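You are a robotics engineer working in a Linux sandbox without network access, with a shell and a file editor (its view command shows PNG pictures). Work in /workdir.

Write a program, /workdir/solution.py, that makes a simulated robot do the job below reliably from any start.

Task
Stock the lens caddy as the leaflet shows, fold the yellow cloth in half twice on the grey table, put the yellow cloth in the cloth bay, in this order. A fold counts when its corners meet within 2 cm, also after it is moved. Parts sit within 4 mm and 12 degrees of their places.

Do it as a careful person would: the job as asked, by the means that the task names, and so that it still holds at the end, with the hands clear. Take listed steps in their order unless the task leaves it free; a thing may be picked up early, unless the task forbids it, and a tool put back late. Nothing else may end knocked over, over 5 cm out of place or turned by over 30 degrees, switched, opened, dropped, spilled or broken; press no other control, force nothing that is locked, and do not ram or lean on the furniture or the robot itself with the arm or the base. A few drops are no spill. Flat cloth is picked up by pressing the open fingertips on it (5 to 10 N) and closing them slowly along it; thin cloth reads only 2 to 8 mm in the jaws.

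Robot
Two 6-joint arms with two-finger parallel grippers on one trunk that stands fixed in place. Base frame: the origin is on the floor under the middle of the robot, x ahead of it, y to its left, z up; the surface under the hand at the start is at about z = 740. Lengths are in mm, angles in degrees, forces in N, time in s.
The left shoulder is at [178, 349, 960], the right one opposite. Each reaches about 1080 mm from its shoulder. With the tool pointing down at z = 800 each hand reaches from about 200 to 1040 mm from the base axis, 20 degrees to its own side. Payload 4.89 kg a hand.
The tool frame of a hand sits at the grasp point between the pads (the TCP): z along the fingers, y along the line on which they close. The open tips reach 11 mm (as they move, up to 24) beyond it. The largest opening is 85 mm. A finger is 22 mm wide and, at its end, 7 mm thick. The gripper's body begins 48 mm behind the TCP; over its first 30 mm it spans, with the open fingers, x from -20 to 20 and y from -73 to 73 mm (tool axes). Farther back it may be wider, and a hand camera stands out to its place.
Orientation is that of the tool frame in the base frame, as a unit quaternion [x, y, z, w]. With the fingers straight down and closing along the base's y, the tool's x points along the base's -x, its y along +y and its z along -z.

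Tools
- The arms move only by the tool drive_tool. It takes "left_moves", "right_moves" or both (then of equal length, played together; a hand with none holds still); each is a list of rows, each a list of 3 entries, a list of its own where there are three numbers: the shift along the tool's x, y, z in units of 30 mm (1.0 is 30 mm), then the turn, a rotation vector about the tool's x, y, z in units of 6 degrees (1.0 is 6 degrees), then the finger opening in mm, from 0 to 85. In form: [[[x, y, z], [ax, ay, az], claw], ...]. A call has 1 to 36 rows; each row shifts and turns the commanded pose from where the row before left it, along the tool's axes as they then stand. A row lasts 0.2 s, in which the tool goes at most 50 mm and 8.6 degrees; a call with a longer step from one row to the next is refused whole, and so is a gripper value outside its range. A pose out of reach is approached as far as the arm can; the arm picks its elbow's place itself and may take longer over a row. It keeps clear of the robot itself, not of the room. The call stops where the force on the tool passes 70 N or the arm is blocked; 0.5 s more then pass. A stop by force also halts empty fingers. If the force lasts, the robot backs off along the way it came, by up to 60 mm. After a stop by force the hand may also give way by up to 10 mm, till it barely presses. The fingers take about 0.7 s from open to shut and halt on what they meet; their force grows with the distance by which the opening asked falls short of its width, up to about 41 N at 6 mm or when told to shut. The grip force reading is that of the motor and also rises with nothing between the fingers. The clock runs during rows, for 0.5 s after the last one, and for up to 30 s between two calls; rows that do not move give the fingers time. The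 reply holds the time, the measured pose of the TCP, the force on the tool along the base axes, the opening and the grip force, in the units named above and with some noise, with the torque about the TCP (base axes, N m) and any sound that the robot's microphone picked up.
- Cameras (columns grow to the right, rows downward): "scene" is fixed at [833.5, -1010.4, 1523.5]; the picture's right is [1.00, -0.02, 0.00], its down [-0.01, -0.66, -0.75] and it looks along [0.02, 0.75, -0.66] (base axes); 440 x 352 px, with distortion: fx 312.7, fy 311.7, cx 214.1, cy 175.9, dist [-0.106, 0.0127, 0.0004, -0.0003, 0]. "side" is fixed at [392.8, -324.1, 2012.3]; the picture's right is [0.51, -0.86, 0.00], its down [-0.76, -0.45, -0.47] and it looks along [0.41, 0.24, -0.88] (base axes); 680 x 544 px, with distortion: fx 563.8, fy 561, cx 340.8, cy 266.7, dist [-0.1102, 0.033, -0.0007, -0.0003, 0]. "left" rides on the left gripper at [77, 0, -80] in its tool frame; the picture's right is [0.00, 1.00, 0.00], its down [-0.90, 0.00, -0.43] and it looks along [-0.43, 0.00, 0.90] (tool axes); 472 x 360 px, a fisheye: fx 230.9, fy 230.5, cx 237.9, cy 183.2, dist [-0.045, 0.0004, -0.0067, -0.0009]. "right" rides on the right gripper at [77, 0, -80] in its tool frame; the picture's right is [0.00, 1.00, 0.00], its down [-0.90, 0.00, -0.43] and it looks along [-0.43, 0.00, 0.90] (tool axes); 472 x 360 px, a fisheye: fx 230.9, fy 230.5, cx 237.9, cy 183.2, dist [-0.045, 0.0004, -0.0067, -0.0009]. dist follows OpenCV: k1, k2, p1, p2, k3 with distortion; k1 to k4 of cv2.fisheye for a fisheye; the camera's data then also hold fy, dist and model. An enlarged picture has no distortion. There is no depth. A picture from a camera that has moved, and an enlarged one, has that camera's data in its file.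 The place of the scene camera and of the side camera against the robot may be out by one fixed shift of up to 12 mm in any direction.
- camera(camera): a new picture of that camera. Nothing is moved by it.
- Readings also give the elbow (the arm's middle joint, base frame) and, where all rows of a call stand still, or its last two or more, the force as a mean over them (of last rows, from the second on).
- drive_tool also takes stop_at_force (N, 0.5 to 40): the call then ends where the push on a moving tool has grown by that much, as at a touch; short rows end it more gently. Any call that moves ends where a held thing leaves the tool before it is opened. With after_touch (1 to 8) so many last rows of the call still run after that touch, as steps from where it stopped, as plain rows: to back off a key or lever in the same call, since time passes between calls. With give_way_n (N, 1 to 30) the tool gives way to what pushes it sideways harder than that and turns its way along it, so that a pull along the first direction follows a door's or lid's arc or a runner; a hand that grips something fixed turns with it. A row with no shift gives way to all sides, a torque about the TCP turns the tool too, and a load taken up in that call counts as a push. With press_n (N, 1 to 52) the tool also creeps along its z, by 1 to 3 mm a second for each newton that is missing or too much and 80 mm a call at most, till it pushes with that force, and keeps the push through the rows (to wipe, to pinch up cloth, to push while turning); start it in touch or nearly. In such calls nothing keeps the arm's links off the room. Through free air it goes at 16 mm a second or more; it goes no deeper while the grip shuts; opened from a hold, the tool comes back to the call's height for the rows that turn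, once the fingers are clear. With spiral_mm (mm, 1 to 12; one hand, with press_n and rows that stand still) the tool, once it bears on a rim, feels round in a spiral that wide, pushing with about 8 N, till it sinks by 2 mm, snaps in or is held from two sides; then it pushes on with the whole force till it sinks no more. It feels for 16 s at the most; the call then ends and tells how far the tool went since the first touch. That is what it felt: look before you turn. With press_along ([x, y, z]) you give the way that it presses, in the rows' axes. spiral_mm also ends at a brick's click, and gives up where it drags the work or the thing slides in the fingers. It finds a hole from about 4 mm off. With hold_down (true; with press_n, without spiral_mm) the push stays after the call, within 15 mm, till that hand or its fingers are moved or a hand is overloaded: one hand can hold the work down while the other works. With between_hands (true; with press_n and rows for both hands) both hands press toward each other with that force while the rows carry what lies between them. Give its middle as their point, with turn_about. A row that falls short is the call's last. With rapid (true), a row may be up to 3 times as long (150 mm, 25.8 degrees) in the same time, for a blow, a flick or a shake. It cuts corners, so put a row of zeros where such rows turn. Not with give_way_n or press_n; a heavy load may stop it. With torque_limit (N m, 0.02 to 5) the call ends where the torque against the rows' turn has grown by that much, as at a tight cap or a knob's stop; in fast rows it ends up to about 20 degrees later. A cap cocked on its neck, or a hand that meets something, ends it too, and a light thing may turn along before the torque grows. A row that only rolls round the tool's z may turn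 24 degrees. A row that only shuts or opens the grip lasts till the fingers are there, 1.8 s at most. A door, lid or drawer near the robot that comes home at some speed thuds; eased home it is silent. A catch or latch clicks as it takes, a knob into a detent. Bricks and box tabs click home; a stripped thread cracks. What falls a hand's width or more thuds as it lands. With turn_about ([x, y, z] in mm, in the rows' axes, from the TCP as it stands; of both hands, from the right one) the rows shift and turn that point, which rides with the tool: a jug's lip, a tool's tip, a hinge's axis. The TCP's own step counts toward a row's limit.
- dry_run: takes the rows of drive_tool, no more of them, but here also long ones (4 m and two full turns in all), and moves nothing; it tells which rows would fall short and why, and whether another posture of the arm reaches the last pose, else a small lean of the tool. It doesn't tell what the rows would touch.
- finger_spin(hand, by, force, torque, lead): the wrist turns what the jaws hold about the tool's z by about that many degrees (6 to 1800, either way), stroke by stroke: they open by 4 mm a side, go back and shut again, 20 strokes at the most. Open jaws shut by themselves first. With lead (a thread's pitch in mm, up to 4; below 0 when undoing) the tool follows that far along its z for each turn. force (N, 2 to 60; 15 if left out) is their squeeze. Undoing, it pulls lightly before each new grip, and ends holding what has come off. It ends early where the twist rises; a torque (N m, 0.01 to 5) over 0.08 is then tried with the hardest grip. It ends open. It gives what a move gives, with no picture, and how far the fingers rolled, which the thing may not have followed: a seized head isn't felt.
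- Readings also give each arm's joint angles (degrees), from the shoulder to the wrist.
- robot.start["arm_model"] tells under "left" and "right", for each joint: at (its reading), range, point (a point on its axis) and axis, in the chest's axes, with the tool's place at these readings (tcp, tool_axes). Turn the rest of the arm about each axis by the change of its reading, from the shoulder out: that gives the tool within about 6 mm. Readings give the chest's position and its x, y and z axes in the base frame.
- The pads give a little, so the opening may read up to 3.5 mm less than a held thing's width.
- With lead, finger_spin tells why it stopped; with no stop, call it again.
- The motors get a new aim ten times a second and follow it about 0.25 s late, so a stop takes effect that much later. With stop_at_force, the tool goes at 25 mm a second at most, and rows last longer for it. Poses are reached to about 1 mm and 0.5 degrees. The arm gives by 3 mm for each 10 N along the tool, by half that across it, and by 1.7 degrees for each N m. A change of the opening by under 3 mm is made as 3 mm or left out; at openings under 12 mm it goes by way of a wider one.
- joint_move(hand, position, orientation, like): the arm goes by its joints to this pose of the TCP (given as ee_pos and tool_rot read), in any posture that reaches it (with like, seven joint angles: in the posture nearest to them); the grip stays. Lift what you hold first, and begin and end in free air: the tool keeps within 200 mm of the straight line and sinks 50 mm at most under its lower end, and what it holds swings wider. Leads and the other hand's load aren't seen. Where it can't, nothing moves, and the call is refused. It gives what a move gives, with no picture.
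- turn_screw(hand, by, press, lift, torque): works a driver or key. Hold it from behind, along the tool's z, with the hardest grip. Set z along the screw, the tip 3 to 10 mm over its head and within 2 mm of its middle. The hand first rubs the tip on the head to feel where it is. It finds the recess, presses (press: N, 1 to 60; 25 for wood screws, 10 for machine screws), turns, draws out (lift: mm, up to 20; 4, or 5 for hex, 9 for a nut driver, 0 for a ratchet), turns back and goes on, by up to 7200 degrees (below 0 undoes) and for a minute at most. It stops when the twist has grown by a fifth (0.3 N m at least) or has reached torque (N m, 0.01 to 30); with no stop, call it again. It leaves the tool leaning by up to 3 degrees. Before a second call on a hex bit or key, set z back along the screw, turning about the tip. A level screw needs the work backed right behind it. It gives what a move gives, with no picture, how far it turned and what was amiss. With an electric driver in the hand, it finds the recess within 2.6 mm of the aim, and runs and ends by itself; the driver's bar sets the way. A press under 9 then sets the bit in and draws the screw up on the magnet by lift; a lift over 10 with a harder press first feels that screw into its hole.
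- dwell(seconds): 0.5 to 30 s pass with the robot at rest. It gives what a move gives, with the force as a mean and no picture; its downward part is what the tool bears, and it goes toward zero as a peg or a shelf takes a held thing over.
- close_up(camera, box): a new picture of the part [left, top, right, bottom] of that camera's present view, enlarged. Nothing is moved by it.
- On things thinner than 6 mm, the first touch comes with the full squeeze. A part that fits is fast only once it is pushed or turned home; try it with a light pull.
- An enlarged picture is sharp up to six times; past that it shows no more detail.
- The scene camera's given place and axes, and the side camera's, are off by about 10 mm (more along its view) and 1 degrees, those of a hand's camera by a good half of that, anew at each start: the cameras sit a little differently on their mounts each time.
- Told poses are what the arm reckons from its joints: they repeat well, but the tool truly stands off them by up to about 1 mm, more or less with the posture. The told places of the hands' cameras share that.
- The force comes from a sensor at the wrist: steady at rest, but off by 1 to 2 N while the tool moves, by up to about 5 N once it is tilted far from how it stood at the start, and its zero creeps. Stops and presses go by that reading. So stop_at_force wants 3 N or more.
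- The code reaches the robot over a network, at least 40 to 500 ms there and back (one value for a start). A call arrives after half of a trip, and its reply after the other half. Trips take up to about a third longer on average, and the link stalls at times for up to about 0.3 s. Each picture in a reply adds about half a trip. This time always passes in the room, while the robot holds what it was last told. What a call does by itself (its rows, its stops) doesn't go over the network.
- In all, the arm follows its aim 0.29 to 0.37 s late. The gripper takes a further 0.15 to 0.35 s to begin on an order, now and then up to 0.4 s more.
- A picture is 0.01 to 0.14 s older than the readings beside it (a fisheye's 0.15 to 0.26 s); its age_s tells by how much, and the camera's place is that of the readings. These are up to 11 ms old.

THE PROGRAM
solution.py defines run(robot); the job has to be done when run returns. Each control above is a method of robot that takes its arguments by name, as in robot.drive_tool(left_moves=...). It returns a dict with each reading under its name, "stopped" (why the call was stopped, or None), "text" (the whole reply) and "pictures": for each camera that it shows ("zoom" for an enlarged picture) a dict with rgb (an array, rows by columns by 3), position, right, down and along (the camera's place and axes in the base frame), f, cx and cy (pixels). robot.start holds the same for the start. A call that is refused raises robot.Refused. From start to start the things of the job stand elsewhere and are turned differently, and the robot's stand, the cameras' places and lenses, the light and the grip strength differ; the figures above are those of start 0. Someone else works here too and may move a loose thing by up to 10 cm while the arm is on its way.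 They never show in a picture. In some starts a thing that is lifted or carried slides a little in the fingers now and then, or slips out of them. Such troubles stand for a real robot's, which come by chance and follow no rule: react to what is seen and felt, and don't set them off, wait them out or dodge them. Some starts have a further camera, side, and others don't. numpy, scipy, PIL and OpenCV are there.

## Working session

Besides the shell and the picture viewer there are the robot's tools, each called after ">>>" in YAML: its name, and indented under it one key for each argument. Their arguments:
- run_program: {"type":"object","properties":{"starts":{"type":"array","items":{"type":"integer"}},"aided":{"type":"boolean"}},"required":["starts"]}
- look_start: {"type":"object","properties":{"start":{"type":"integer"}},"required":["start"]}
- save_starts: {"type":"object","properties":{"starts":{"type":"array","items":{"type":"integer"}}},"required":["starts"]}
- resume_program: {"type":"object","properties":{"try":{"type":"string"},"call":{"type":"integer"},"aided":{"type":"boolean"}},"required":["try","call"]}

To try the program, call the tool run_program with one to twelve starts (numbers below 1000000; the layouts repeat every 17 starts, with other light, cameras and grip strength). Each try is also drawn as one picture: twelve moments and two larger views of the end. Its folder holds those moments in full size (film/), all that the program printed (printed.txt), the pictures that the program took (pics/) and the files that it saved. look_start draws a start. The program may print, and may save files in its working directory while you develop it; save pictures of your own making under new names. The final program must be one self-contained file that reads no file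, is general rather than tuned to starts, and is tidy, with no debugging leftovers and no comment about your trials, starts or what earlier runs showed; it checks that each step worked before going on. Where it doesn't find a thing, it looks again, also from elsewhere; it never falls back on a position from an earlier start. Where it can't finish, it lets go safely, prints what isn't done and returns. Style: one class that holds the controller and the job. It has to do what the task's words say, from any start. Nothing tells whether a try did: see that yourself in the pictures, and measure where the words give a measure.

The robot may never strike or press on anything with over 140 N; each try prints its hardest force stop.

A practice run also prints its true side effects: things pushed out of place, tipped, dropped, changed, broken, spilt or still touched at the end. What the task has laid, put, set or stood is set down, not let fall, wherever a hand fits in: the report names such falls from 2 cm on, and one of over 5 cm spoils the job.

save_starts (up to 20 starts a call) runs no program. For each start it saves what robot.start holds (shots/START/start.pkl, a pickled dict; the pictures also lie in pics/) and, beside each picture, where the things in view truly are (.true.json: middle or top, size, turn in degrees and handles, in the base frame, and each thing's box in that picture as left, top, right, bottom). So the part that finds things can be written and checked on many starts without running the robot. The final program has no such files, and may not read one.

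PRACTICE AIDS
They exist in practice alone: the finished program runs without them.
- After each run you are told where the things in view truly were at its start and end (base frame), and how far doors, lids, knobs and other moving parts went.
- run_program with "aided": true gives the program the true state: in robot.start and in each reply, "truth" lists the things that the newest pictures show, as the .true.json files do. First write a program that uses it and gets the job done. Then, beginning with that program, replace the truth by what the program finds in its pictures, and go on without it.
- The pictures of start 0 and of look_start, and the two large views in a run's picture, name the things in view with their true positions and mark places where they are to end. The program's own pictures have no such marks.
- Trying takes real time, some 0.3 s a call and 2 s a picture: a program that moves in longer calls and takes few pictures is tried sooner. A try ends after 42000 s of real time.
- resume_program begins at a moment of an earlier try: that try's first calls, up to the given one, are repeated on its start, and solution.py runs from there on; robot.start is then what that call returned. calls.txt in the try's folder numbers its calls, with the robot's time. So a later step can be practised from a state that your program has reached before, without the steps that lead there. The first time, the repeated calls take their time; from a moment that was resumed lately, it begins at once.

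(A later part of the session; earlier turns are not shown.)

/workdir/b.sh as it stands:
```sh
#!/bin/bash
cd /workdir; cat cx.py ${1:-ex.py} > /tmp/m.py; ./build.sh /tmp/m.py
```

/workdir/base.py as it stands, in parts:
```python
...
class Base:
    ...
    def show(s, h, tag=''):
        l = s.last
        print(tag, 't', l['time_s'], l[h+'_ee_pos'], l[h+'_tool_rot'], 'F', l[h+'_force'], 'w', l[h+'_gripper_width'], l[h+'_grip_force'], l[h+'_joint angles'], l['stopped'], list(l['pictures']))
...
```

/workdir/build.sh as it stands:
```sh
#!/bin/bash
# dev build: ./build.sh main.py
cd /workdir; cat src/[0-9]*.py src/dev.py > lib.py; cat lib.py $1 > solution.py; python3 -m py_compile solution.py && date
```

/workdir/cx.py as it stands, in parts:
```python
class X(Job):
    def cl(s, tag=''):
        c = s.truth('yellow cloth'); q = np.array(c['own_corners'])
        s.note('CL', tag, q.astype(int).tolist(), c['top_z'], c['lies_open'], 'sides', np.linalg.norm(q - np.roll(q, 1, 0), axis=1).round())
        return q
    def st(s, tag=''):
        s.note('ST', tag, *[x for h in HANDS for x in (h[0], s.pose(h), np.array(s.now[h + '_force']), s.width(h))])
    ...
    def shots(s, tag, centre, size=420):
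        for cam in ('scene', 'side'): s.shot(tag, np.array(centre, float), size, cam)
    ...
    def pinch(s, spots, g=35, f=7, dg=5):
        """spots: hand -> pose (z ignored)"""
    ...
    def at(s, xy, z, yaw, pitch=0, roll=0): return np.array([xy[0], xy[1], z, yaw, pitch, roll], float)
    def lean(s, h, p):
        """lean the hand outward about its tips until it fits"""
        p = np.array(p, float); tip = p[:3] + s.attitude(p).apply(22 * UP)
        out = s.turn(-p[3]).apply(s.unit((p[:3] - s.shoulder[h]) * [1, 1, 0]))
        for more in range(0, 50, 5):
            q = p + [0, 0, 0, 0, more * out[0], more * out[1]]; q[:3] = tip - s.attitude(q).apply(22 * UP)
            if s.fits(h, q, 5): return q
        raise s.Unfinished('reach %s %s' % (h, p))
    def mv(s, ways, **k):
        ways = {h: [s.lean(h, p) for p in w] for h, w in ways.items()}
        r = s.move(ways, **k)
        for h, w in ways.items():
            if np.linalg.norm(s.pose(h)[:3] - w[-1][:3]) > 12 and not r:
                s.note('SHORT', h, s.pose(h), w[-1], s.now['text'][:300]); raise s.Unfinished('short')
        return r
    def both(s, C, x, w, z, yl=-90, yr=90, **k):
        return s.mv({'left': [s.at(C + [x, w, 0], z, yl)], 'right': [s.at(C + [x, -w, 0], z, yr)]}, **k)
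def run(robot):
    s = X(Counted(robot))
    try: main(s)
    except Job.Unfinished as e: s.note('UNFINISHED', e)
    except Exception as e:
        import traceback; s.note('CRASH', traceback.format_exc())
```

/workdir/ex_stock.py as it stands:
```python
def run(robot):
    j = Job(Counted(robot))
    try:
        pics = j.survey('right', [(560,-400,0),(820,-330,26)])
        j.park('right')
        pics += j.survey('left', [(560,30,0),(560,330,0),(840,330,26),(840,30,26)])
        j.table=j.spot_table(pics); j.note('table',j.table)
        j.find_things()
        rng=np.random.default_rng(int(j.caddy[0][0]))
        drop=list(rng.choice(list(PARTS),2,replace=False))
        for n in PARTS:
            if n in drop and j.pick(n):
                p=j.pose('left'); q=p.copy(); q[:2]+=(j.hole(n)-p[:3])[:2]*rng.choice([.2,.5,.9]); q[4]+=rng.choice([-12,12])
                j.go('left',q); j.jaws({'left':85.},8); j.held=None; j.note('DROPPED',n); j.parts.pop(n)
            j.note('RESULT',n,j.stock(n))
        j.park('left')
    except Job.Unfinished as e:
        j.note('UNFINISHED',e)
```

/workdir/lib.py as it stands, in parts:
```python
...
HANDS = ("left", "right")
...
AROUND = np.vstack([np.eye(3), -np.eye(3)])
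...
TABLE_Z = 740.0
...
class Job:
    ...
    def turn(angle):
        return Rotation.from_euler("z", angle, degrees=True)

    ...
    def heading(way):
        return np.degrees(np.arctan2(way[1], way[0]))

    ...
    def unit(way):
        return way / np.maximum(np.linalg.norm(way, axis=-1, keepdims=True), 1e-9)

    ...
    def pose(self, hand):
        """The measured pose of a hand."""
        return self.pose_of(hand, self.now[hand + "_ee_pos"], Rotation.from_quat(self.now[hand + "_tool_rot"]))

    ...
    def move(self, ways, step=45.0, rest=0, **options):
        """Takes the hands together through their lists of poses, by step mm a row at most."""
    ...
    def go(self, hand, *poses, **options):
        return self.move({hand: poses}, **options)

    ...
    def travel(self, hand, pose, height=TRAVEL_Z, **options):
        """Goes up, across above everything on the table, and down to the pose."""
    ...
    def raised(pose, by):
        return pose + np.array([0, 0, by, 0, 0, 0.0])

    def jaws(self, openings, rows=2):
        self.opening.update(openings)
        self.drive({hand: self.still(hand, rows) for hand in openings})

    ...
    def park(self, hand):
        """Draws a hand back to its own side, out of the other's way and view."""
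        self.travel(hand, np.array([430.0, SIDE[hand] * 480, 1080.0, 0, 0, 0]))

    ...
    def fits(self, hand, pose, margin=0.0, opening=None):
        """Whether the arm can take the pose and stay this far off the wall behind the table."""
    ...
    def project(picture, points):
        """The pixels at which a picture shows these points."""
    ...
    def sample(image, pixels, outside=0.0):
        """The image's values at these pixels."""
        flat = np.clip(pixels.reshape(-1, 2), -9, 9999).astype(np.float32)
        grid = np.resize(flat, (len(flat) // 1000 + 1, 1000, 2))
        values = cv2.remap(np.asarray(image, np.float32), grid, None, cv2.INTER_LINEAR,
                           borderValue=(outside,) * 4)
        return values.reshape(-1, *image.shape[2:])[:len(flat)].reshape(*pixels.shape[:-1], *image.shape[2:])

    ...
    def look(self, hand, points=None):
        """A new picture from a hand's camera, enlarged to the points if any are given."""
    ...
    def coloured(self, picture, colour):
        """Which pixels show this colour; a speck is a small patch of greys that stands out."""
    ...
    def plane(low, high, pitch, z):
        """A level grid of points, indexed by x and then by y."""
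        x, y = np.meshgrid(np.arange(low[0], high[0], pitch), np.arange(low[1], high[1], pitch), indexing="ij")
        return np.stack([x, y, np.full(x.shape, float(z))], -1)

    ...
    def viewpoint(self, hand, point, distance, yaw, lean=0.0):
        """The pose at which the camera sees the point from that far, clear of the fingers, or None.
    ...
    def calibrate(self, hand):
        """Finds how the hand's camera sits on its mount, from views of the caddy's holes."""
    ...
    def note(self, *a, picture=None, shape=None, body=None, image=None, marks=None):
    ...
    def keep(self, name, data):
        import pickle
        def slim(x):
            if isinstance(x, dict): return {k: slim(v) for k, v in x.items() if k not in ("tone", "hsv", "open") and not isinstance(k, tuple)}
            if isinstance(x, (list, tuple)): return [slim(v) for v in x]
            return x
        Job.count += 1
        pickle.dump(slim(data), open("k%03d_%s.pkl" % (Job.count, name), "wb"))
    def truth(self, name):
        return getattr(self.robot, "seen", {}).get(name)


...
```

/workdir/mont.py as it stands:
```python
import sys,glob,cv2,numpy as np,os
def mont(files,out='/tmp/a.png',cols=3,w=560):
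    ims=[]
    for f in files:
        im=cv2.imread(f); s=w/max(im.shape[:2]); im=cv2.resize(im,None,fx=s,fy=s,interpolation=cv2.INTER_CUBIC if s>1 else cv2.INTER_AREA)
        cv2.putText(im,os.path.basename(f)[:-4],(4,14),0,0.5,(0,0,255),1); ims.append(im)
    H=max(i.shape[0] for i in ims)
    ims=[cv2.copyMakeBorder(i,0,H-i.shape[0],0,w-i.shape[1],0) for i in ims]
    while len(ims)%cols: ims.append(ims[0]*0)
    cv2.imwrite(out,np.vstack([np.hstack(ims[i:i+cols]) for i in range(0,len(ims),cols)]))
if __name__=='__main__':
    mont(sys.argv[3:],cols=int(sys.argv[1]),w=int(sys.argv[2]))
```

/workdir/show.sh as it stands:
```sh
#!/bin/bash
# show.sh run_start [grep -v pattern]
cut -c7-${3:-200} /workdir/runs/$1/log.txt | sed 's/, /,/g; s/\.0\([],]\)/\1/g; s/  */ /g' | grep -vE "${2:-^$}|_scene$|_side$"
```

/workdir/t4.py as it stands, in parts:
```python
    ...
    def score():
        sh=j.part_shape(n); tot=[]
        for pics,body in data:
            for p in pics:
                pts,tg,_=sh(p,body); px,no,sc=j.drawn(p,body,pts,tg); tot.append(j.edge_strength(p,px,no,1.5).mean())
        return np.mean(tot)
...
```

>>> run_program:
  starts: [1,2,10]
  aided: true

```text
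start 1: the program ran to its end; ended at 85 s after 38 calls; force stops 0; side effects: care cloth is still touched; picture: runs/012_start1/film.png
truly, at the start (base frame, mm): lens caddy middle [747.0, 116.0, 754.0], turned -105.0 degrees; spare lens middle [621.0, 337.0, 761.0], turned -152.0 degrees; air blower middle [508.0, 126.0, 789.0], turned -51.0 degrees; wipes tin middle [744.0, 332.0, 768.0], turned -39.0 degrees; lens fluid bottle middle [516.0, 258.0, 780.0], turned 106.0 degrees; swab tube middle [533.0, 204.0, 778.0], turned -127.0 degrees; lens brush middle [687.0, 280.0, 778.0], turned 57.0 degrees; inspection torch middle [868.0, 274.0, 777.0], turned -145.0 degrees; yellow cloth middle [609.0, -263.0, 754.0], its own corners [[617.0, -139.0, 742.0], [644.0, -228.0, 741.0], [660.0, -372.0, 741.0], [596.0, -252.0, 778.0]], 21% lying open; grey table top [699.0, -155.0, 740.0], turned -90.0 degrees; cloth bay top [813.0, 98.0, 744.0], turned -105.0 degrees
truly, at the end (base frame, mm): lens caddy middle [747.0, 116.0, 754.0], turned -105.0 degrees; spare lens middle [621.0, 337.0, 761.0], turned -152.0 degrees; air blower middle [508.0, 126.0, 789.0], turned -51.0 degrees; wipes tin middle [744.0, 332.0, 768.0], turned -39.0 degrees; lens fluid bottle middle [516.0, 258.0, 780.0], turned 106.0 degrees; swab tube middle [533.0, 204.0, 778.0], turned -127.0 degrees; lens brush middle [687.0, 280.0, 778.0], turned 57.0 degrees; inspection torch middle [868.0, 274.0, 777.0], turned -145.0 degrees; yellow cloth middle [568.0, -302.0, 777.0], its own corners [[524.0, -339.0, 748.0], [581.0, -310.0, 846.0], [583.0, -163.0, 741.0], [588.0, -308.0, 770.0]], 19% lying open; grey table top [699.0, -155.0, 740.0], turned -90.0 degrees; cloth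 bay top [813.0, 98.0, 744.0], turned -105.0 degrees; leaflet middle [843.0, -525.0, 873.0], turned -90.0 degrees

start 2: the program ran to its end; ended at 93 s after 39 calls; force stops 0; side effects: care cloth is still touched; picture: runs/012_start2/film.png
truly, at the start (base frame, mm): lens caddy middle [814.0, 152.0, 754.0], turned -91.0 degrees; spare lens middle [566.0, 1.0, 761.0], turned -147.0 degrees; air blower middle [735.0, -4.0, 789.0], turned 119.0 degrees; wipes tin middle [647.0, 381.0, 768.0], turned -11.0 degrees; lens fluid bottle middle [581.0, 194.0, 780.0], turned -120.0 degrees; swab tube middle [595.0, 300.0, 778.0], turned -64.0 degrees; lens brush middle [785.0, 368.0, 778.0], turned -169.0 degrees; inspection torch middle [861.0, 303.0, 777.0], turned -105.0 degrees; yellow cloth middle [665.0, -258.0, 756.0], its own corners [[654.0, -147.0, 743.0], [656.0, -233.0, 741.0], [717.0, -368.0, 743.0], [676.0, -225.0, 764.0]], 25% lying open; grey table top [749.0, -155.0, 740.0], turned -90.0 degrees; cloth bay top [883.0, 150.0, 744.0], turned -91.0 degrees; leaflet middle [893.0, -525.0, 873.0], turned -90.0 degrees
truly, at the end (base frame, mm): lens caddy middle [814.0, 152.0, 754.0], turned -91.0 degrees; spare lens middle [566.0, 1.0, 761.0], turned -147.0 degrees; air blower middle [735.0, -4.0, 789.0], turned 119.0 degrees; wipes tin middle [647.0, 381.0, 768.0], turned -11.0 degrees; lens fluid bottle middle [581.0, 194.0, 780.0], turned -120.0 degrees; swab tube middle [595.0, 300.0, 778.0], turned -64.0 degrees; lens brush middle [785.0, 368.0, 778.0], turned -169.0 degrees; inspection torch middle [861.0, 303.0, 777.0], turned -105.0 degrees; yellow cloth middle [602.0, -316.0, 758.0], its own corners [[565.0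, -363.0, 770.0], [502.0, -350.0, 741.0], [627.0, -146.0, 741.0], [705.0, -349.0, 820.0]], 47% lying open; grey table top [749.0, -155.0, 740.0], turned -90.0 degrees; cloth bay top [883.0, 150.0, 744.0], turned -91.0 degrees; leaflet middle [893.0, -525.0, 873.0], turned -90.0 degrees

start 10: the program ran to its end; ended at 94 s after 40 calls; force stops 0; side effects: care cloth is still touched; picture: runs/012_start10/film.png
truly, at the start (base frame, mm): lens caddy middle [810.0, 168.0, 754.0], turned -91.0 degrees; spare lens middle [570.0, -39.0, 761.0], turned -64.0 degrees; air blower middle [569.0, 117.0, 789.0], turned 112.0 degrees; wipes tin middle [643.0, 316.0, 768.0], turned -83.0 degrees; lens fluid bottle middle [573.0, 295.0, 780.0], turned -93.0 degrees; swab tube middle [794.0, 305.0, 778.0], turned -14.0 degrees; lens brush middle [850.0, 316.0, 778.0], turned -38.0 degrees; inspection torch middle [705.0, 337.0, 777.0], turned 134.0 degrees; yellow cloth middle [666.0, -228.0, 755.0], its own corners [[668.0, -102.0, 741.0], [694.0, -197.0, 741.0], [715.0, -318.0, 741.0], [608.0, -253.0, 767.0]], 23% lying open; grey table top [749.0, -155.0, 740.0], turned -90.0 degrees; cloth bay top [879.0, 166.0, 744.0], turned -91.0 degrees
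truly, at the end (base frame, mm): lens caddy middle [810.0, 168.0, 754.0], turned -91.0 degrees; spare lens middle [570.0, -39.0, 761.0], turned -64.0 degrees; air blower middle [569.0, 117.0, 789.0], turned 112.0 degrees; wipes tin middle [643.0, 316.0, 768.0], turned -83.0 degrees; lens fluid bottle middle [573.0, 295.0, 780.0], turned -93.0 degrees; swab tube middle [794.0, 305.0, 778.0], turned -14.0 degrees; lens brush middle [850.0, 316.0, 778.0], turned -38.0 degrees; inspection torch middle [705.0, 337.0, 777.0], turned 134.0 degrees; yellow cloth middle [573.0, -301.0, 773.0], its own corners [[606.0, -352.0, 770.0], [599.0, -295.0, 741.0], [525.0, -172.0, 773.0], [572.0, -256.0, 743.0]], 22% lying open; grey table top [749.0, -155.0, 740.0], turned -90.0 degrees; cloth bay top [879.0, 166.0, 744.0], turned -91.0 degrees; leaflet middle [893.0, -525.0, 873.0], turned -90.0 degrees
```

```bash
cd /workdir && ./show.sh 012_start1; ./show.sh 012_start2 ' ST  '; ./show.sh 012_start10 ' ST  '; python3 mont.py 6 320 runs/012_start1/n*.jpg runs/012_start2/n*.jpg runs/012_start10/n*{tent,down,tri}*.jpg
```

```text
 0.0 c0 CL start [[617,-139,742],[644,-228,741],[660,-372,741],[596,-252,778]] 779.00 0.21 sides [120,93,145,141]
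 7.3 c3 ST pressed l [680.7,421.1,1044.8,0.1,-0,0] [-0.2,0.1,0.2] 85.30 r [622.2,-166.8,765.6,100.6,0,0.2] [0.4,0.1,1.6] 35.30
 15.7 c4 ST shut l [680.6,421.1,1044.9,0.1,-0,0] [-0.5,0.1,-0.2] 85.30 r [622.9,-166.9,766.6,100.6,0.2,-0.3] [0.9,1,6.8] 8.30
 17.5 c5 CL lift [[613,-132,809],[676,-172,751],[651,-361,741],[564,-228,757]] 846.00 0.21 sides [120,95,191,160]
 20.9 c6 CL hang [[605,-69,1032],[660,-129,969],[611,-121,819],[559,-118,887]] 1069.00 0.12 sides [160,103,158,86]
 20.9 c6 ST l [680.8,421.1,1044.8,0.1,-0,0] [-0.8,0.1,-0.2] 85.30 r [606.4,-104.2,1070,89.9,-0.2,-0.3] [0.5,0,0.1] 2.90
 27.4 c9 CL laid [[604,-368,746],[665,-356,758],[635,-217,741],[516,-321,741]] 774.00 0.35 sides [100,63,143,158]
 36.0 c14 ST pressed l [629.3,-244.7,763.8,-101.8,0.1,-0.1] [-0.4,0.6,6.3] 35.60 r [605.7,-405.5,776,89.6,0.2,-0.3] [0.3,2.9,13.2] 2.90
 39.8 c15 ST shut l [629.9,-244.6,765.1,-101.8,-0,0] [-0.3,0.1,5.7] 2.20 r [605.7,-405.5,776,89.6,0.2,-0.3] [0.2,2.2,13] 2.90
 43.4 c16 CL up [[611,-332,914],[658,-332,879],[607,-135,934],[601,-320,769]] 942.00 0.14 sides [146,59,211,248]
 43.4 c16 ST l [607.6,-159.9,945.7,-89.7,-0,-0.6] [-0.1,-2.2,-0.5] 2.20 r [608.2,-369.3,944.9,90.2,0.2,0.5] [0,2.6,-0.2] 2.90
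 45.0 c17 CL 112 [[610,-340,919],[651,-339,880],[607,-130,939],[599,-317,777]] 946.00 0.14 sides [144,57,222,248]
 45.0 c17 ST l [606.4,-154.4,950.4,-90.2,0.4,0.1] [-0.4,-5.7,-0.5] 2.20 r [606.5,-376.1,950.5,90.3,0.2,0.2] [-0.3,6.3,0] 2.90
 45.0 c20 n007 L
 45.0 c21 n008 R
 50.6 c22 CL down [[610,-339,749],[682,-336,744],[607,-130,764],[575,-305,744]] 777.00 0.24 sides [49,72,220,179]
 50.6 c22 ST l [607.2,-154.8,775.3,-89.8,0,0.2] [0,-5.4,0.4] 2.20 r [607.7,-376,778,90,0.1,-0.2] [0.2,5.7,7.6] 2.90
 54.3 c25 CL up [[681,-337,906],[715,-339,863],[677,-131,928],[666,-317,766]] 933.00 0.14 sides [142,55,221,247]
 54.3 c25 ST l [677.5,-156,939.5,-89.8,-0.2,-0.1] [-0.4,-3.8,-0.6] 2.20 r [677.4,-373.6,937.1,90,-0,0] [-0.3,4.2,0] 2.90
 58.9 c26 CL dragged [[521,-338,745],[584,-334,766],[518,-131,760],[541,-312,743]] 773.00 0.27 sides [33,67,214,183]
 58.9 c26 ST l [518.1,-155.4,771.5,-90.4,0,-0.2] [-0.1,-3.8,0.4] 2.20 r [518.1,-373.8,776.5,89.6,-0.5,-0.3] [2.3,4.4,10.3] 2.90
 72.2 c31 CL tri [[515,-336,764],[588,-312,769],[530,-136,744],[539,-307,740]] 772.00 0.28 sides [45,77,187,171]
 72.2 c31 n011 tri
 72.2 c31 CL [[515,-336,764],[588,-312,769],[530,-136,744],[539,-307,740]] 772.00 0.28 sides [45,77,187,171]
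 78.6 c34 ST pressed l [427.3,479.7,1080.5,0.2,0.2,-0.2] [-0.3,0.1,-0.4] 34.90 r [570.1,-290.9,765.1,-49.2,0.2,-0.2] [-0.3,0.5,3.2] 35.60
 81.8 c35 ST shut l [427.2,479.7,1080.5,0.2,0.2,-0.2] [-0.2,0,-0.4] 34.90 r [570.1,-290.4,765.8,-49.1,0.4,0.2] [-0.7,0.4,5.9] 2.20
 81.8 c35 CL apex [[521,-325,764],[586,-306,769],[567,-133,741],[550,-296,740]] 772.00 0.23 sides [48,68,176,164]
 84.2 c36 CL apex up [[524,-339,748],[581,-310,846],[583,-163,741],[588,-308,770]] 846.00 0.19 sides [74,117,181,148]
 84.2 c36 ST l [427.3,479.6,1080.5,0.2,0.2,-0.2] [-0.2,0.2,-0.4] 34.90 r [570.4,-291,843.3,-49.1,0.4,0.2] [0,0.2,0.2] 2.20
 0.0 c0 CL start [[654,-147,743],[656,-233,741],[717,-368,743],[676,-225,764]] 789.00 0.25 sides [84,86,148,150]
 7.2 c3 ST pressed l [510.2,232.3,1085.5,0,-0,0] [0,0.2,0.2] 85.20 r [661.8,-173.7,765.8,106,-0.3,-0] [-0.7,0,0.2] 35.30
 15.9 c4 ST shut l [510.1,232.4,1085.5,0,-0,0] [-0.1,0.1,-0.1] 85.20 r [662.5,-173.9,765.3,106.1,-0.1,-0.4] [0.8,-0.5,6.6] 7.10
 17.6 c5 CL lift [[667,-142,807],[657,-201,787],[700,-355,744],[690,-227,741]] 852.00 0.22 sides [110,63,166,128]
 20.9 c6 CL hang [[670,-75,1032],[645,-117,1012],[669,-136,825],[691,-116,932]] 1073.00 0.09 sides [110,53,189,111]
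 20.9 c6 ST l [510.2,232.4,1085.5,-0,-0,0] [-0.1,0.1,0] 85.20 r [656.5,-105.3,1069.8,90,-0,0] [-0.4,-0.5,-0.8] 6.80
 27.0 c9 CL laid [[675,-374,744],[652,-402,746],[679,-231,742],[719,-350,741]] 777.00 0.30 sides [50,36,173,126]
 34.5 c14 ST pressed l [677.5,-258.3,765.7,-91.4,3.8,3.2] [-1.6,0.8,8.5] 36.00 r [657.7,-405.4,772.3,90,-0,0] [-0.2,0.1,0.5] 6.80
 43.0 c15 ST shut l [677.5,-258.6,765.9,-91.4,3.8,3.2] [-1.2,0.8,7] 1.60 r [657.8,-405.4,772.3,90,-0,0] [-0.3,-0.1,0.3] 6.80
 46.6 c16 CL up [[664,-334,932],[633,-355,944],[659,-134,902],[695,-354,789]] 955.00 0.17 sides [148,39,226,250]
 46.6 c16 ST l [656.8,-160.2,945.5,-90,-0.2,0.2] [-0.5,-0.8,-0.1] 1.60 r [657,-369.8,949.9,90,0.2,0] [-0.6,0.4,-0.5] 6.80
 48.8 c17 CL 112 [[651,-349,952],[656,-337,952],[661,-126,908],[688,-341,777]] 957.00 0.17 sides [179,13,216,253]
 48.8 c17 ST l [656.6,-152.9,949.7,-90,0.2,-0.3] [-0.3,-0.9,-0.3] 1.60 r [657.3,-376.8,949.7,90,0.2,0] [-0.2,1,-0.8] 4.00
 50.3 c18 CL 117 [[657,-355,953],[665,-343,954],[658,-122,906],[683,-340,779]] 958.00 0.16 sides [177,14,226,254]
 50.3 c18 ST l [657,-148,949.9,-90,-0.2,0.1] [-0.5,-2.1,-0.1] 1.60 r [656.5,-382.6,950.5,90,0.2,0] [-0.5,2.4,0] 4.00
 50.3 c21 n007 L
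 50.3 c22 n008 R
 55.0 c23 CL down [[661,-352,779],[669,-341,779],[648,-126,741],[723,-330,741]] 785.00 0.28 sides [76,14,219,217]
 55.0 c23 ST l [657.2,-150.9,774.6,-90,0.2,0] [-0.5,-1.1,0.1] 1.60 r [657.3,-380.6,776.8,90,-0.5,-0.2] [0.3,1.5,5.8] 4.00
 58.3 c26 CL up [[730,-350,940],[738,-339,939],[731,-124,898],[748,-338,766]] 945.00 0.16 sides [175,14,219,252]
 58.3 c26 ST l [727.2,-150.4,940.2,-90,0.2,0] [-0.6,-0.7,-0.3] 1.60 r [727.1,-378.6,937.7,90,-0.1,0.2] [-1,0.6,-1] 4.00
 62.8 c27 CL dragged [[570,-352,779],[580,-340,779],[586,-127,741],[705,-351,741]] 783.00 0.42 sides [140,16,216,254]
 62.8 c27 ST l [567.3,-150.5,771.9,-90,0.2,0.2] [-0.3,-0.7,0.1] 1.60 r [568.8,-379.6,776.3,90,0.2,-0.5] [2.2,0.3,12.6] 4.00
 76.1 c32 CL tri [[555,-348,780],[496,-347,740],[582,-128,742],[704,-351,741]] 787.00 0.51 sides [154,71,235,254]
 76.1 c32 n011 tri
 76.1 c32 CL [[555,-348,780],[496,-347,740],[582,-128,742],[704,-351,741]] 787.00 0.51 sides [154,71,235,254]
 82.2 c35 ST pressed l [431,479.7,1081.1,-0,-0.3,-0.1] [-0.3,-0.1,0] 34.70 r [683.2,-333.1,764,-40.2,0.1,-0.1] [-0.5,0.3,5] 35.30
 90.2 c36 ST shut l [431,479.7,1081.1,-0,-0.3,-0.1] [-0.2,-0.1,-0.1] 34.70 r [683.2,-332.9,764.9,-40.2,0.2,-0.2] [0,-0.7,6.8] 1.90
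 90.2 c36 CL apex [[559,-352,780],[496,-347,740],[596,-133,741],[704,-352,744]] 786.00 0.49 sides [149,75,236,244]
 92.5 c37 CL apex up [[565,-364,770],[502,-350,741],[627,-146,741],[705,-349,820]] 828.00 0.47 sides [149,71,239,231]
 92.5 c37 ST l [431.1,479.6,1081,-0,-0.3,-0.1] [-0.3,-0.1,-0.2] 34.70 r [683.1,-332.6,841.7,-40.3,-0,-0.3] [-0.4,-0.2,-0.7] 1.90
 0.0 c0 CL start [[668,-102,741],[694,-197,741],[715,-318,741],[608,-253,767]] 792.00 0.23 sides [165,98,123,128]
 7.3 c3 ST pressed l [553.4,252.8,1010.3,0,0.1,-0.1] [-0.3,0,0] 85.20 r [674.7,-129,764.3,102.3,-0,-0.2] [-1.5,-0.6,7.2] 35.30
 13.3 c4 ST shut l [553.5,252.9,1010.2,0,0.1,-0.1] [-0.4,0,0.1] 85.20 r [674.9,-129.1,765.4,102.3,0,-0.6] [0.6,1,5.8] 2.80
 15.1 c5 CL lift [[676,-101,829],[722,-181,742],[715,-307,741],[599,-247,741]] 857.00 0.23 sides [187,127,126,131]
 18.5 c6 CL hang [[666,-77,1051],[689,-182,950],[633,-127,793],[616,-121,887]] 1076.00 0.10 sides [177,147,176,96]
 18.5 c6 ST l [553.6,252.8,1010.2,0,0.1,-0.1] [-0.4,-0.1,-0.2] 85.20 r [657.8,-105,1069.6,89.9,0.2,0] [0,0.4,-0.3] 2.80
 25.1 c9 CL laid [[664,-379,754],[669,-362,741],[614,-197,741],[603,-299,741]] 779.00 0.33 sides [101,22,174,103]
 33.1 c14 ST pressed l [622.6,-223.8,764.6,-74.6,-0,-0.2] [-1.3,1,7.8] 35.60 r [655.9,-406,772.3,89.9,-0.2,0.1] [-0.2,0.5,0.3] 2.80
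 40.9 c15 ST shut l [621.9,-224.5,766,-74.7,0.1,-0.1] [-1.6,0,7] 2.80 r [655.8,-406.1,772.3,89.9,-0.2,0.1] [0.1,0.3,0.1] 2.80
 44.3 c16 CL up [[665,-342,932],[658,-340,827],[653,-134,930],[595,-310,791]] 955.00 0.18 sides [161,105,230,232]
 44.3 c16 ST l [657,-160.2,945.7,-90,-0.2,-0.1] [-0.1,-0.1,-0.1] 2.50 r [657.2,-370,949.9,90,0.3,-0.2] [-0.3,0.6,-0.5] 2.80
 46.0 c17 CL 112 [[665,-350,932],[659,-338,832],[653,-127,934],[606,-309,792]] 951.00 0.18 sides [157,101,234,236]
 46.0 c17 ST l [656.6,-153,950.3,-90,0.4,0.2] [-1,-1.4,-0.6] 2.50 r [657.2,-377.4,950.1,90,-0.2,0] [-0.3,1.2,-0.3] 2.80
 47.6 c18 CL 117 [[664,-354,932],[649,-334,835],[652,-122,934],[602,-307,797]] 948.00 0.17 sides [156,100,234,236]
 47.6 c18 ST l [656.8,-147.7,949.7,-89.9,-0.1,-0.1] [-0.6,-1.4,-1.4] 2.50 r [656.5,-382,949.8,89.9,-0.2,-0] [-0.3,1.9,-0.3] 2.80
 49.2 c19 CL 122 [[665,-359,932],[648,-333,841],[653,-118,934],[605,-306,799]] 949.00 0.17 sides [155,96,234,236]
 49.2 c19 ST l [657.1,-143.5,949.6,-89.9,-0.1,-0.1] [-0.4,-1.8,-0.4] 2.50 r [657.5,-386.5,950.3,89.9,-0.2,-0] [-0.2,2.7,-0.2] 2.80
 49.2 c22 n007 L
 49.2 c23 n008 R
 54.8 c24 CL down [[664,-356,757],[636,-331,741],[653,-120,761],[586,-297,743]] 774.00 0.23 sides [99,41,213,190]
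 54.8 c24 ST l [657.5,-145.8,776.1,-89.9,-0.2,0.3] [-0.6,-1.1,-0.3] 2.50 r [656.7,-383.3,774.9,90.3,0.3,-0] [-0.4,1.3,0.4] 2.80
 58.6 c27 CL up [[735,-356,921],[717,-336,831],[723,-120,925],[677,-308,790]] 938.00 0.16 sides [151,94,236,236]
 58.6 c27 ST l [727,-145.5,940.3,-90.4,0,-0.2] [-0.6,-0.5,-1.1] 2.50 r [727.3,-383.6,939.1,89.8,-0.2,-0] [-0.5,1.4,-0.5] 2.80
 63.2 c28 CL dragged [[575,-356,755],[595,-321,741],[562,-122,757],[591,-267,741]] 772.00 0.28 sides [92,43,202,149]
 63.2 c28 ST l [567.2,-147.7,772.3,-90,-0,-0.2] [-0.4,-0.7,-0.4] 2.50 r [567.4,-383.8,773.7,89.8,-0.2,-0] [0,0.7,0.5] 2.80
 75.8 c33 CL tri [[580,-360,767],[592,-328,741],[558,-141,743],[592,-277,741]] 772.00 0.31 sides [88,43,190,140]
 75.8 c33 n011 tri
 75.8 c33 CL [[580,-360,767],[592,-328,741],[558,-141,743],[592,-277,741]] 772.00 0.31 sides [88,43,190,140]
 82.4 c36 ST pressed l [426.4,480.1,1078.4,0.1,0.2,-0.2] [-0.9,0,-1.2] 35.30 r [574.1,-255.1,764.3,-49,0.3,0.2] [-1.4,0,6.8] 35.60
 91.2 c37 ST shut l [426.4,480.1,1078.4,0.1,0.2,-0.2] [-0.9,0.2,-0.9] 35.30 r [574.8,-254.8,766,-49.1,0.2,0.2] [-0.4,1,7.4] 4.00
 91.2 c37 CL apex [[587,-355,767],[593,-326,741],[552,-147,744],[593,-274,740]] 772.00 0.29 sides [86,39,184,134]
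 93.6 c38 CL apex up [[606,-352,770],[599,-295,741],[524,-172,773],[572,-256,743]] 831.00 0.23 sides [105,64,148,101]
 93.6 c38 ST l [426.5,480,1078.4,0.1,0.2,-0.2] [-0.8,0.1,-0.9] 35.30 r [573.1,-255.7,843.5,-49.1,-0,0.1] [-0.2,0.1,-0.8] 2.80
```

View /tmp/a.png

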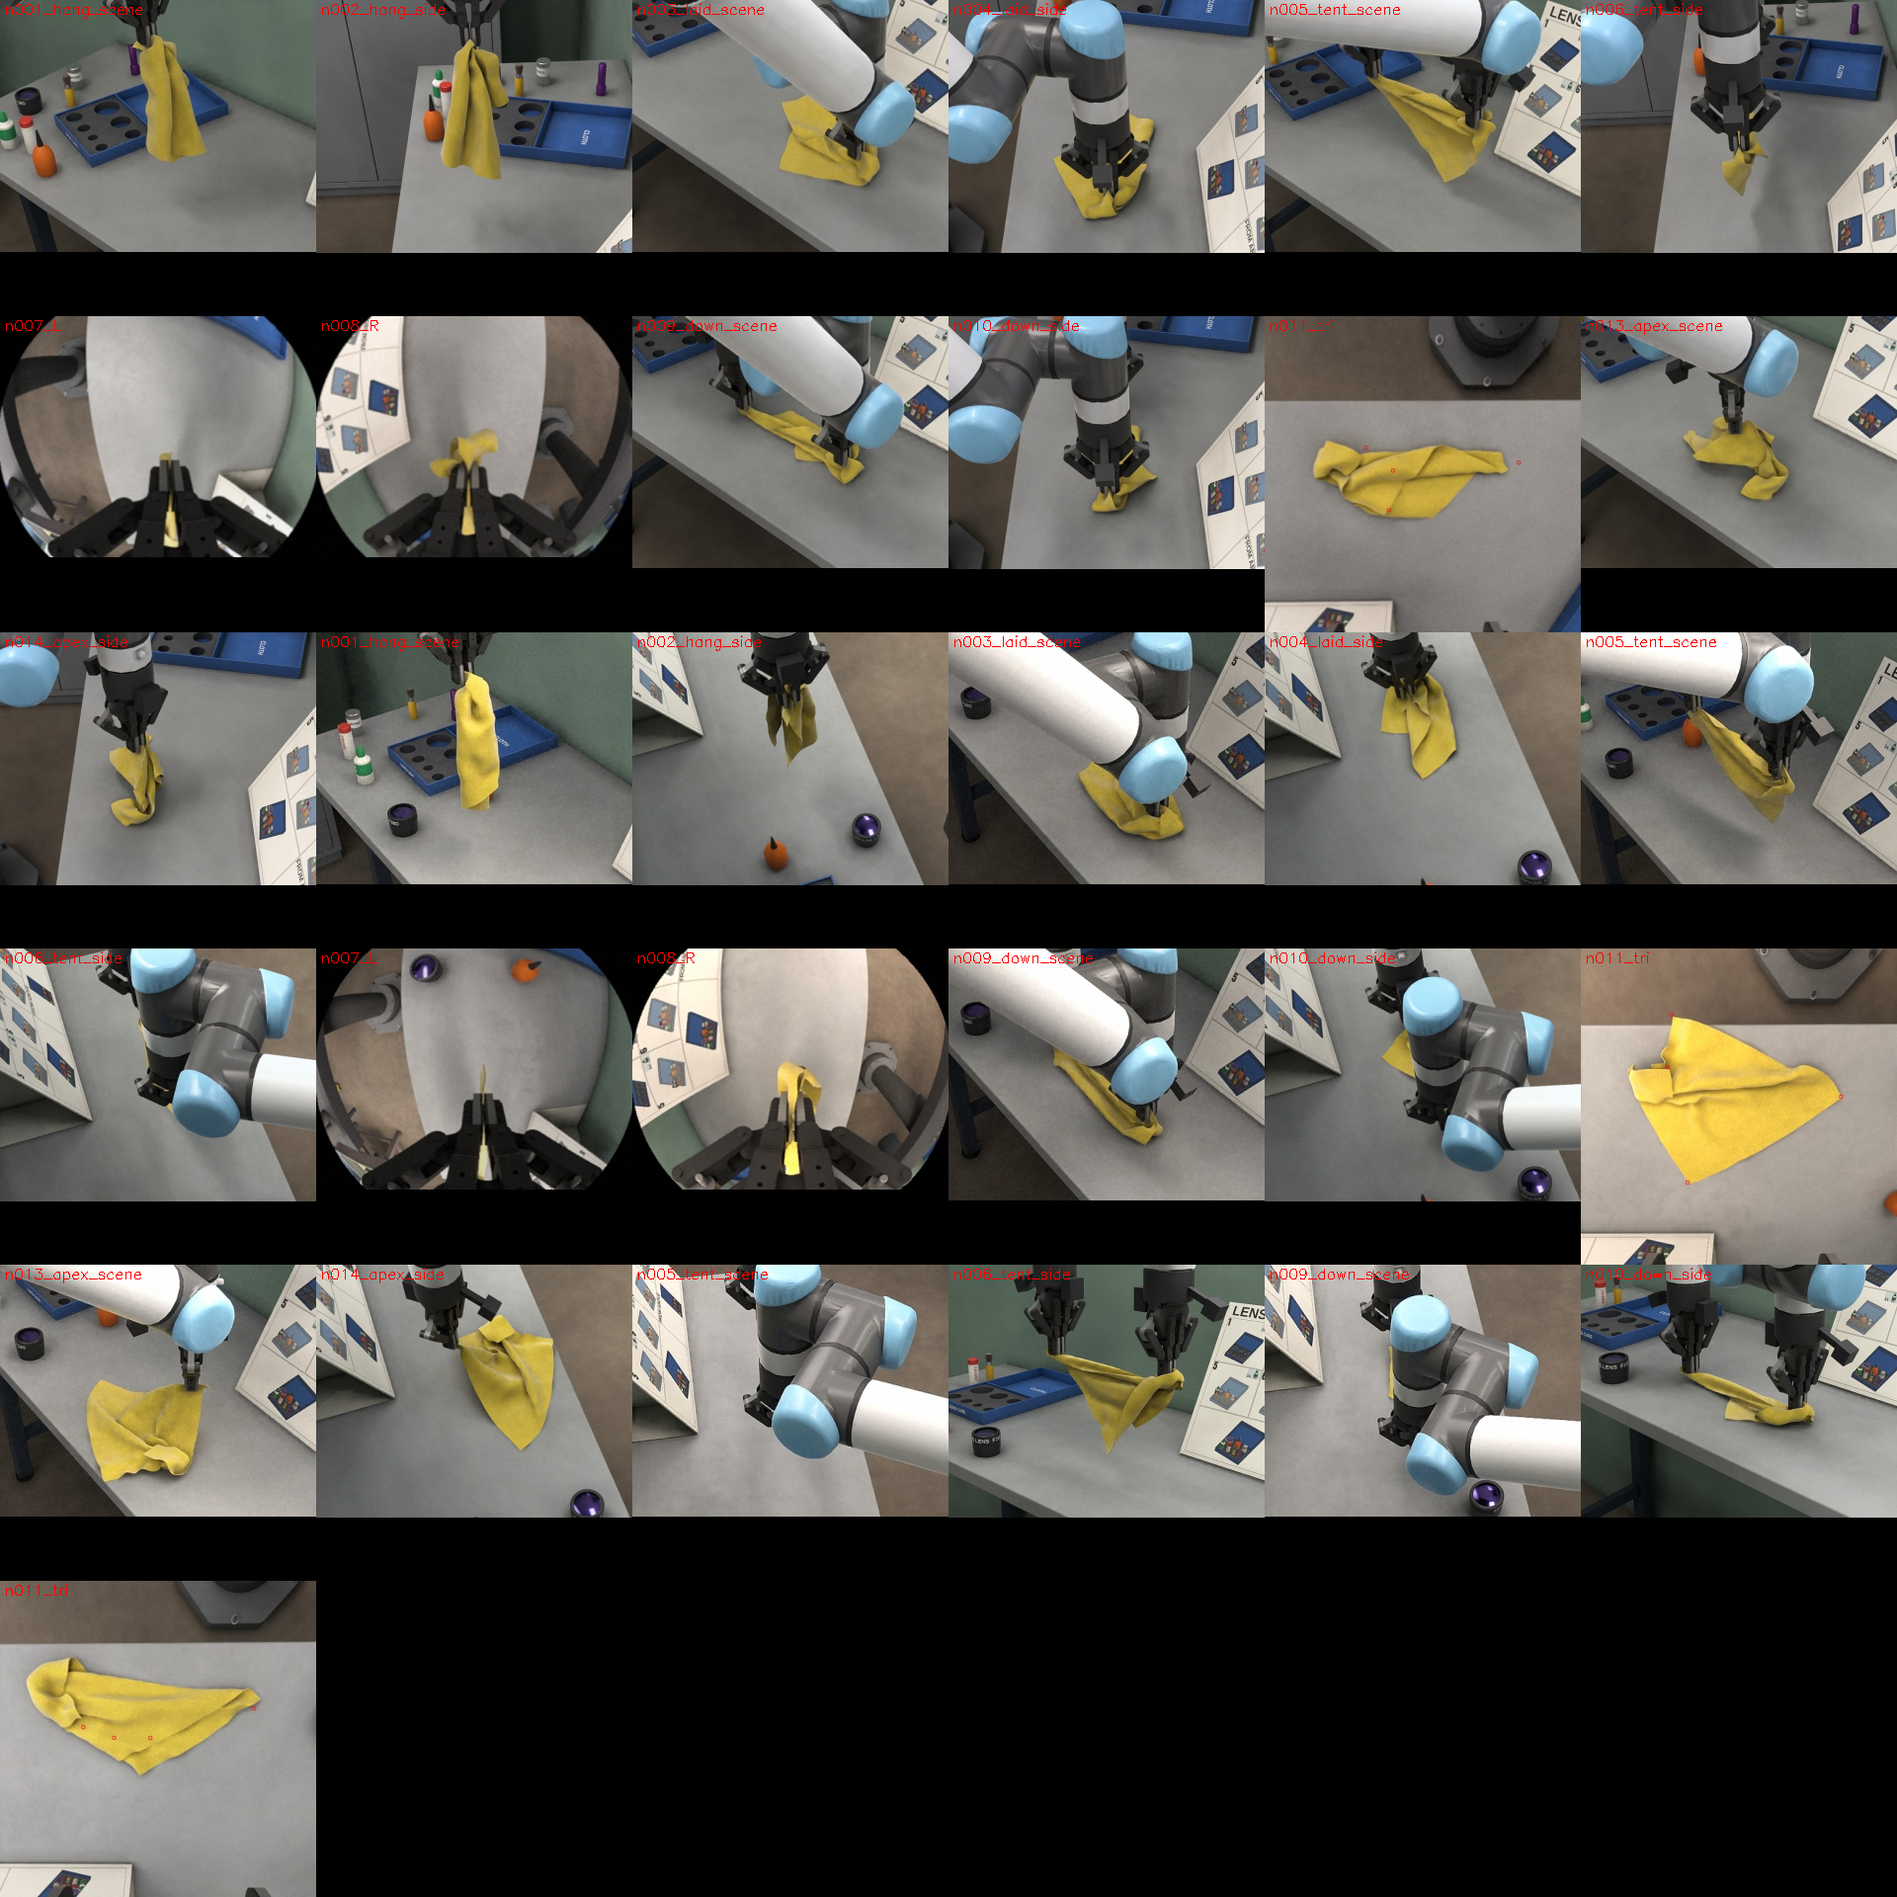

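```bash
cd /workdir
python3 - <<'E'
s=open('/workdir/cx.py').read()
s=s.replace("def run(robot):",'''    def setup(s, hands=('right',)):
        tb = s.truth('grey table'); tc = np.array(tb.get('top', tb.get('centre')))[:2]
        s.table = np.array([tc - [242, 585], tc + [242, 585]]); cd = s.truth('lens caddy')
        s.caddy = np.r_[cd['centre'][:2], TABLE_Z], s.turn(cd['yaw'])
        for h in hands:
            s.park('left' if h == 'right' else 'right'); s.note('cal', s.calibrate(h))
        s.F, s.Y = tc[0] - 242, tc[1] - 110
    def see(s, tag, centre, h='right', d=360, yaw=0, half=190):
        """cloth outline on the table"""
        centre = np.array([centre[0], centre[1], TABLE_Z]); s.opening[h] = 85.
        s.travel(h, s.viewpoint(h, centre, d, yaw, 0), 880, rest=2)
        p = s.look(h, centre + half * AROUND * [1, 1, 0]); s.keep(tag, dict(p=p, t=s.truth('yellow cloth')))
        g = s.plane(centre - 260, centre + 260, 1.0, TABLE_Z + 2)
        m = s.sample(s.coloured(p, 'yellow'), s.project(p, g)) > .5
        m = ndimage.binary_closing(m, iterations=2)
        lab, n = ndimage.label(m); m = ndimage.binary_fill_holes(lab == 1 + np.argmax(ndimage.sum(m, lab, range(1, n + 1))))
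        c = max(cv2.findContours(m.astype(np.uint8), cv2.RETR_EXTERNAL, cv2.CHAIN_APPROX_NONE)[0], key=len)[:, 0, ::-1] + g[0, 0, :2]
        s.note(tag, 'area', m.sum() / 62500, picture=p, marks=s.cl(tag))
        return c
    def inside(s, c, pts):
        cc = c.astype(np.float32); return np.array([cv2.pointPolygonTest(cc, (float(x), float(y)), True) for x, y in pts])
    def corner_pinch(s, c, score, g=35):
        """pinch spot at the outline's best point; returns point, inward direction"""
        i = np.argmax(score(c)); a, b = [c[(i + k * np.argmax(np.linalg.norm(np.roll(c, -i, 0)[::k] - c[i], axis=1) > 40)) % len(c)] for k in (1, -1)]
        d = s.unit(s.unit(a - c[i]) + s.unit(b - c[i])); n = np.array([-d[1], d[0]])
        for k in range(20, 70, 2):
            p = c[i] + k * d
            if s.inside(c, [p + n * (g / 2 + 3), p - n * (g / 2 + 3)]).min() > 3: break
        s.note('corner', c[i], d, k, 'angle', np.degrees(np.arccos(s.unit(a - c[i]) @ s.unit(b - c[i]))))
        return p, d
    def stretch(s, x, z, w0, w1, yl, yr, f=2.5):
        C = np.array([0, s.Y, 0.])
        s.both(C, x, w0, z, yl, yr, step=25, rest=3); f0 = s.now['right_force'][1] - s.now['left_force'][1]
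        for w in np.arange(w0 + 6, w1, 6):
            s.both(C, x, w, z, yl, yr, step=20, rest=2)
            if s.now['right_force'][1] - s.now['left_force'][1] - f0 > f: break
        s.st('stretched %d' % w); return w - 3
    def release(s, hands, g=35., up=110):
        s.jaws({h: g for h in hands}, 3)
        s.move({h: [s.raised(s.pose(h), 25), s.raised(s.pose(h), up)] for h in hands}, step=25)
def run(robot):''')
open('/workdir/cx.py','w').write(s)
E
cat > ex.py <<'E'

def main(s):
    s.setup(); F, Y = s.F, s.Y; C = np.array([0, Y, 0.])
    c = s.see('heap', s.truth('yellow cloth')['centre'])
    p, d = s.corner_pinch(c, lambda c: c[:, 1])
    s.pinch({'right': s.at(p, 0, s.heading(-d))})
    s.go('right', s.at(p, 850, s.heading(-d)), step=20)
    s.mv({'right': [s.at([F + 150, Y + 160], 1090, 90)]}, step=40, rest=3); s.cl('hang')
    s.mv({'right': [s.at([F + 150, Y + 150], 1050, 90), s.at([F + 150, Y - 170], 790, 90)]}, step=30, rest=2); q = s.cl('laid')
    k = q[:, 1].argmax(); d = s.unit(s.pose('right')[:2] - q[k][:2]); p = q[k][:2] + 28 * d
    s.pinch({'left': s.lean('left', s.at(p, 765, s.heading(d)))})
    w = s.stretch(F + 200, 1010, 80, 170, -90, 90); s.cl('stretched')
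    s.both(C, F + 290, w, 1020, step=30, rest=2); s.shots('two', [F + 290, Y, 900])
    s.both(C, F - 20, w, 785, step=30, rest=2); s.cl('dragged')
    s.release(['right'])
    c = s.see('apex', [F + 150, Y - 30], yaw=60)
    p, d = s.corner_pinch(c, lambda c: c[:, 0])
    s.pinch({'right': s.at(p, 0, s.heading(-d))}); s.cl('apex held')
    s.move({h: [s.raised(s.pose(h), 80)] for h in HANDS}, step=25)
    w = s.stretch(F + 50, 1010, 85, 170, -135, -45); s.cl('stretched'); s.shots('edge', [F + 50, Y, 900])
    s.both(C, F - 70, w, 1010, -135, -45, step=30)
    s.both(C, F - 70, w, 850, -135, -45, step=30, rest=2); s.cl('low')
    s.both(C, F + 60, w, 810, -135, -45, step=30)
    s.both(C, F + 250, w, 780, -135, -45, step=30, rest=2); s.cl('flat'); s.st()
    s.release(HANDS); s.park('left')
    c = s.see('flat', [F + 145, Y]); q = s.cl('CHECKPOINT')
    q = q[np.argsort(q[:, 1])]; r, l = q[:2].mean(0)[:2], q[2:].mean(0)[:2]; d = s.unit(l - r)
    s.pinch({'left': s.lean('left', s.at(l - 18 * d, 765, s.heading(-d))), 'right': s.at(r + 18 * d, 765, s.heading(d))})
    s.move({h: [s.raised(s.pose(h), 160)] for h in HANDS}, step=25); s.cl('tent'); s.st()
    w = s.stretch(F + 220, 920, 98, 125, -90, 90); s.cl('tent'); s.shots('tent', [F + 220, Y, 850])
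    s.both(C, F + 60, w, 775, step=20, rest=2); s.cl('fold1')
    s.release(HANDS); s.park('left')
    c = s.see('fold1', [F + 125, Y]); s.shots('fold1', [F + 125, Y, 750], 350)
E
./b.sh
```

```text
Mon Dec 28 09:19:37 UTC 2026
```

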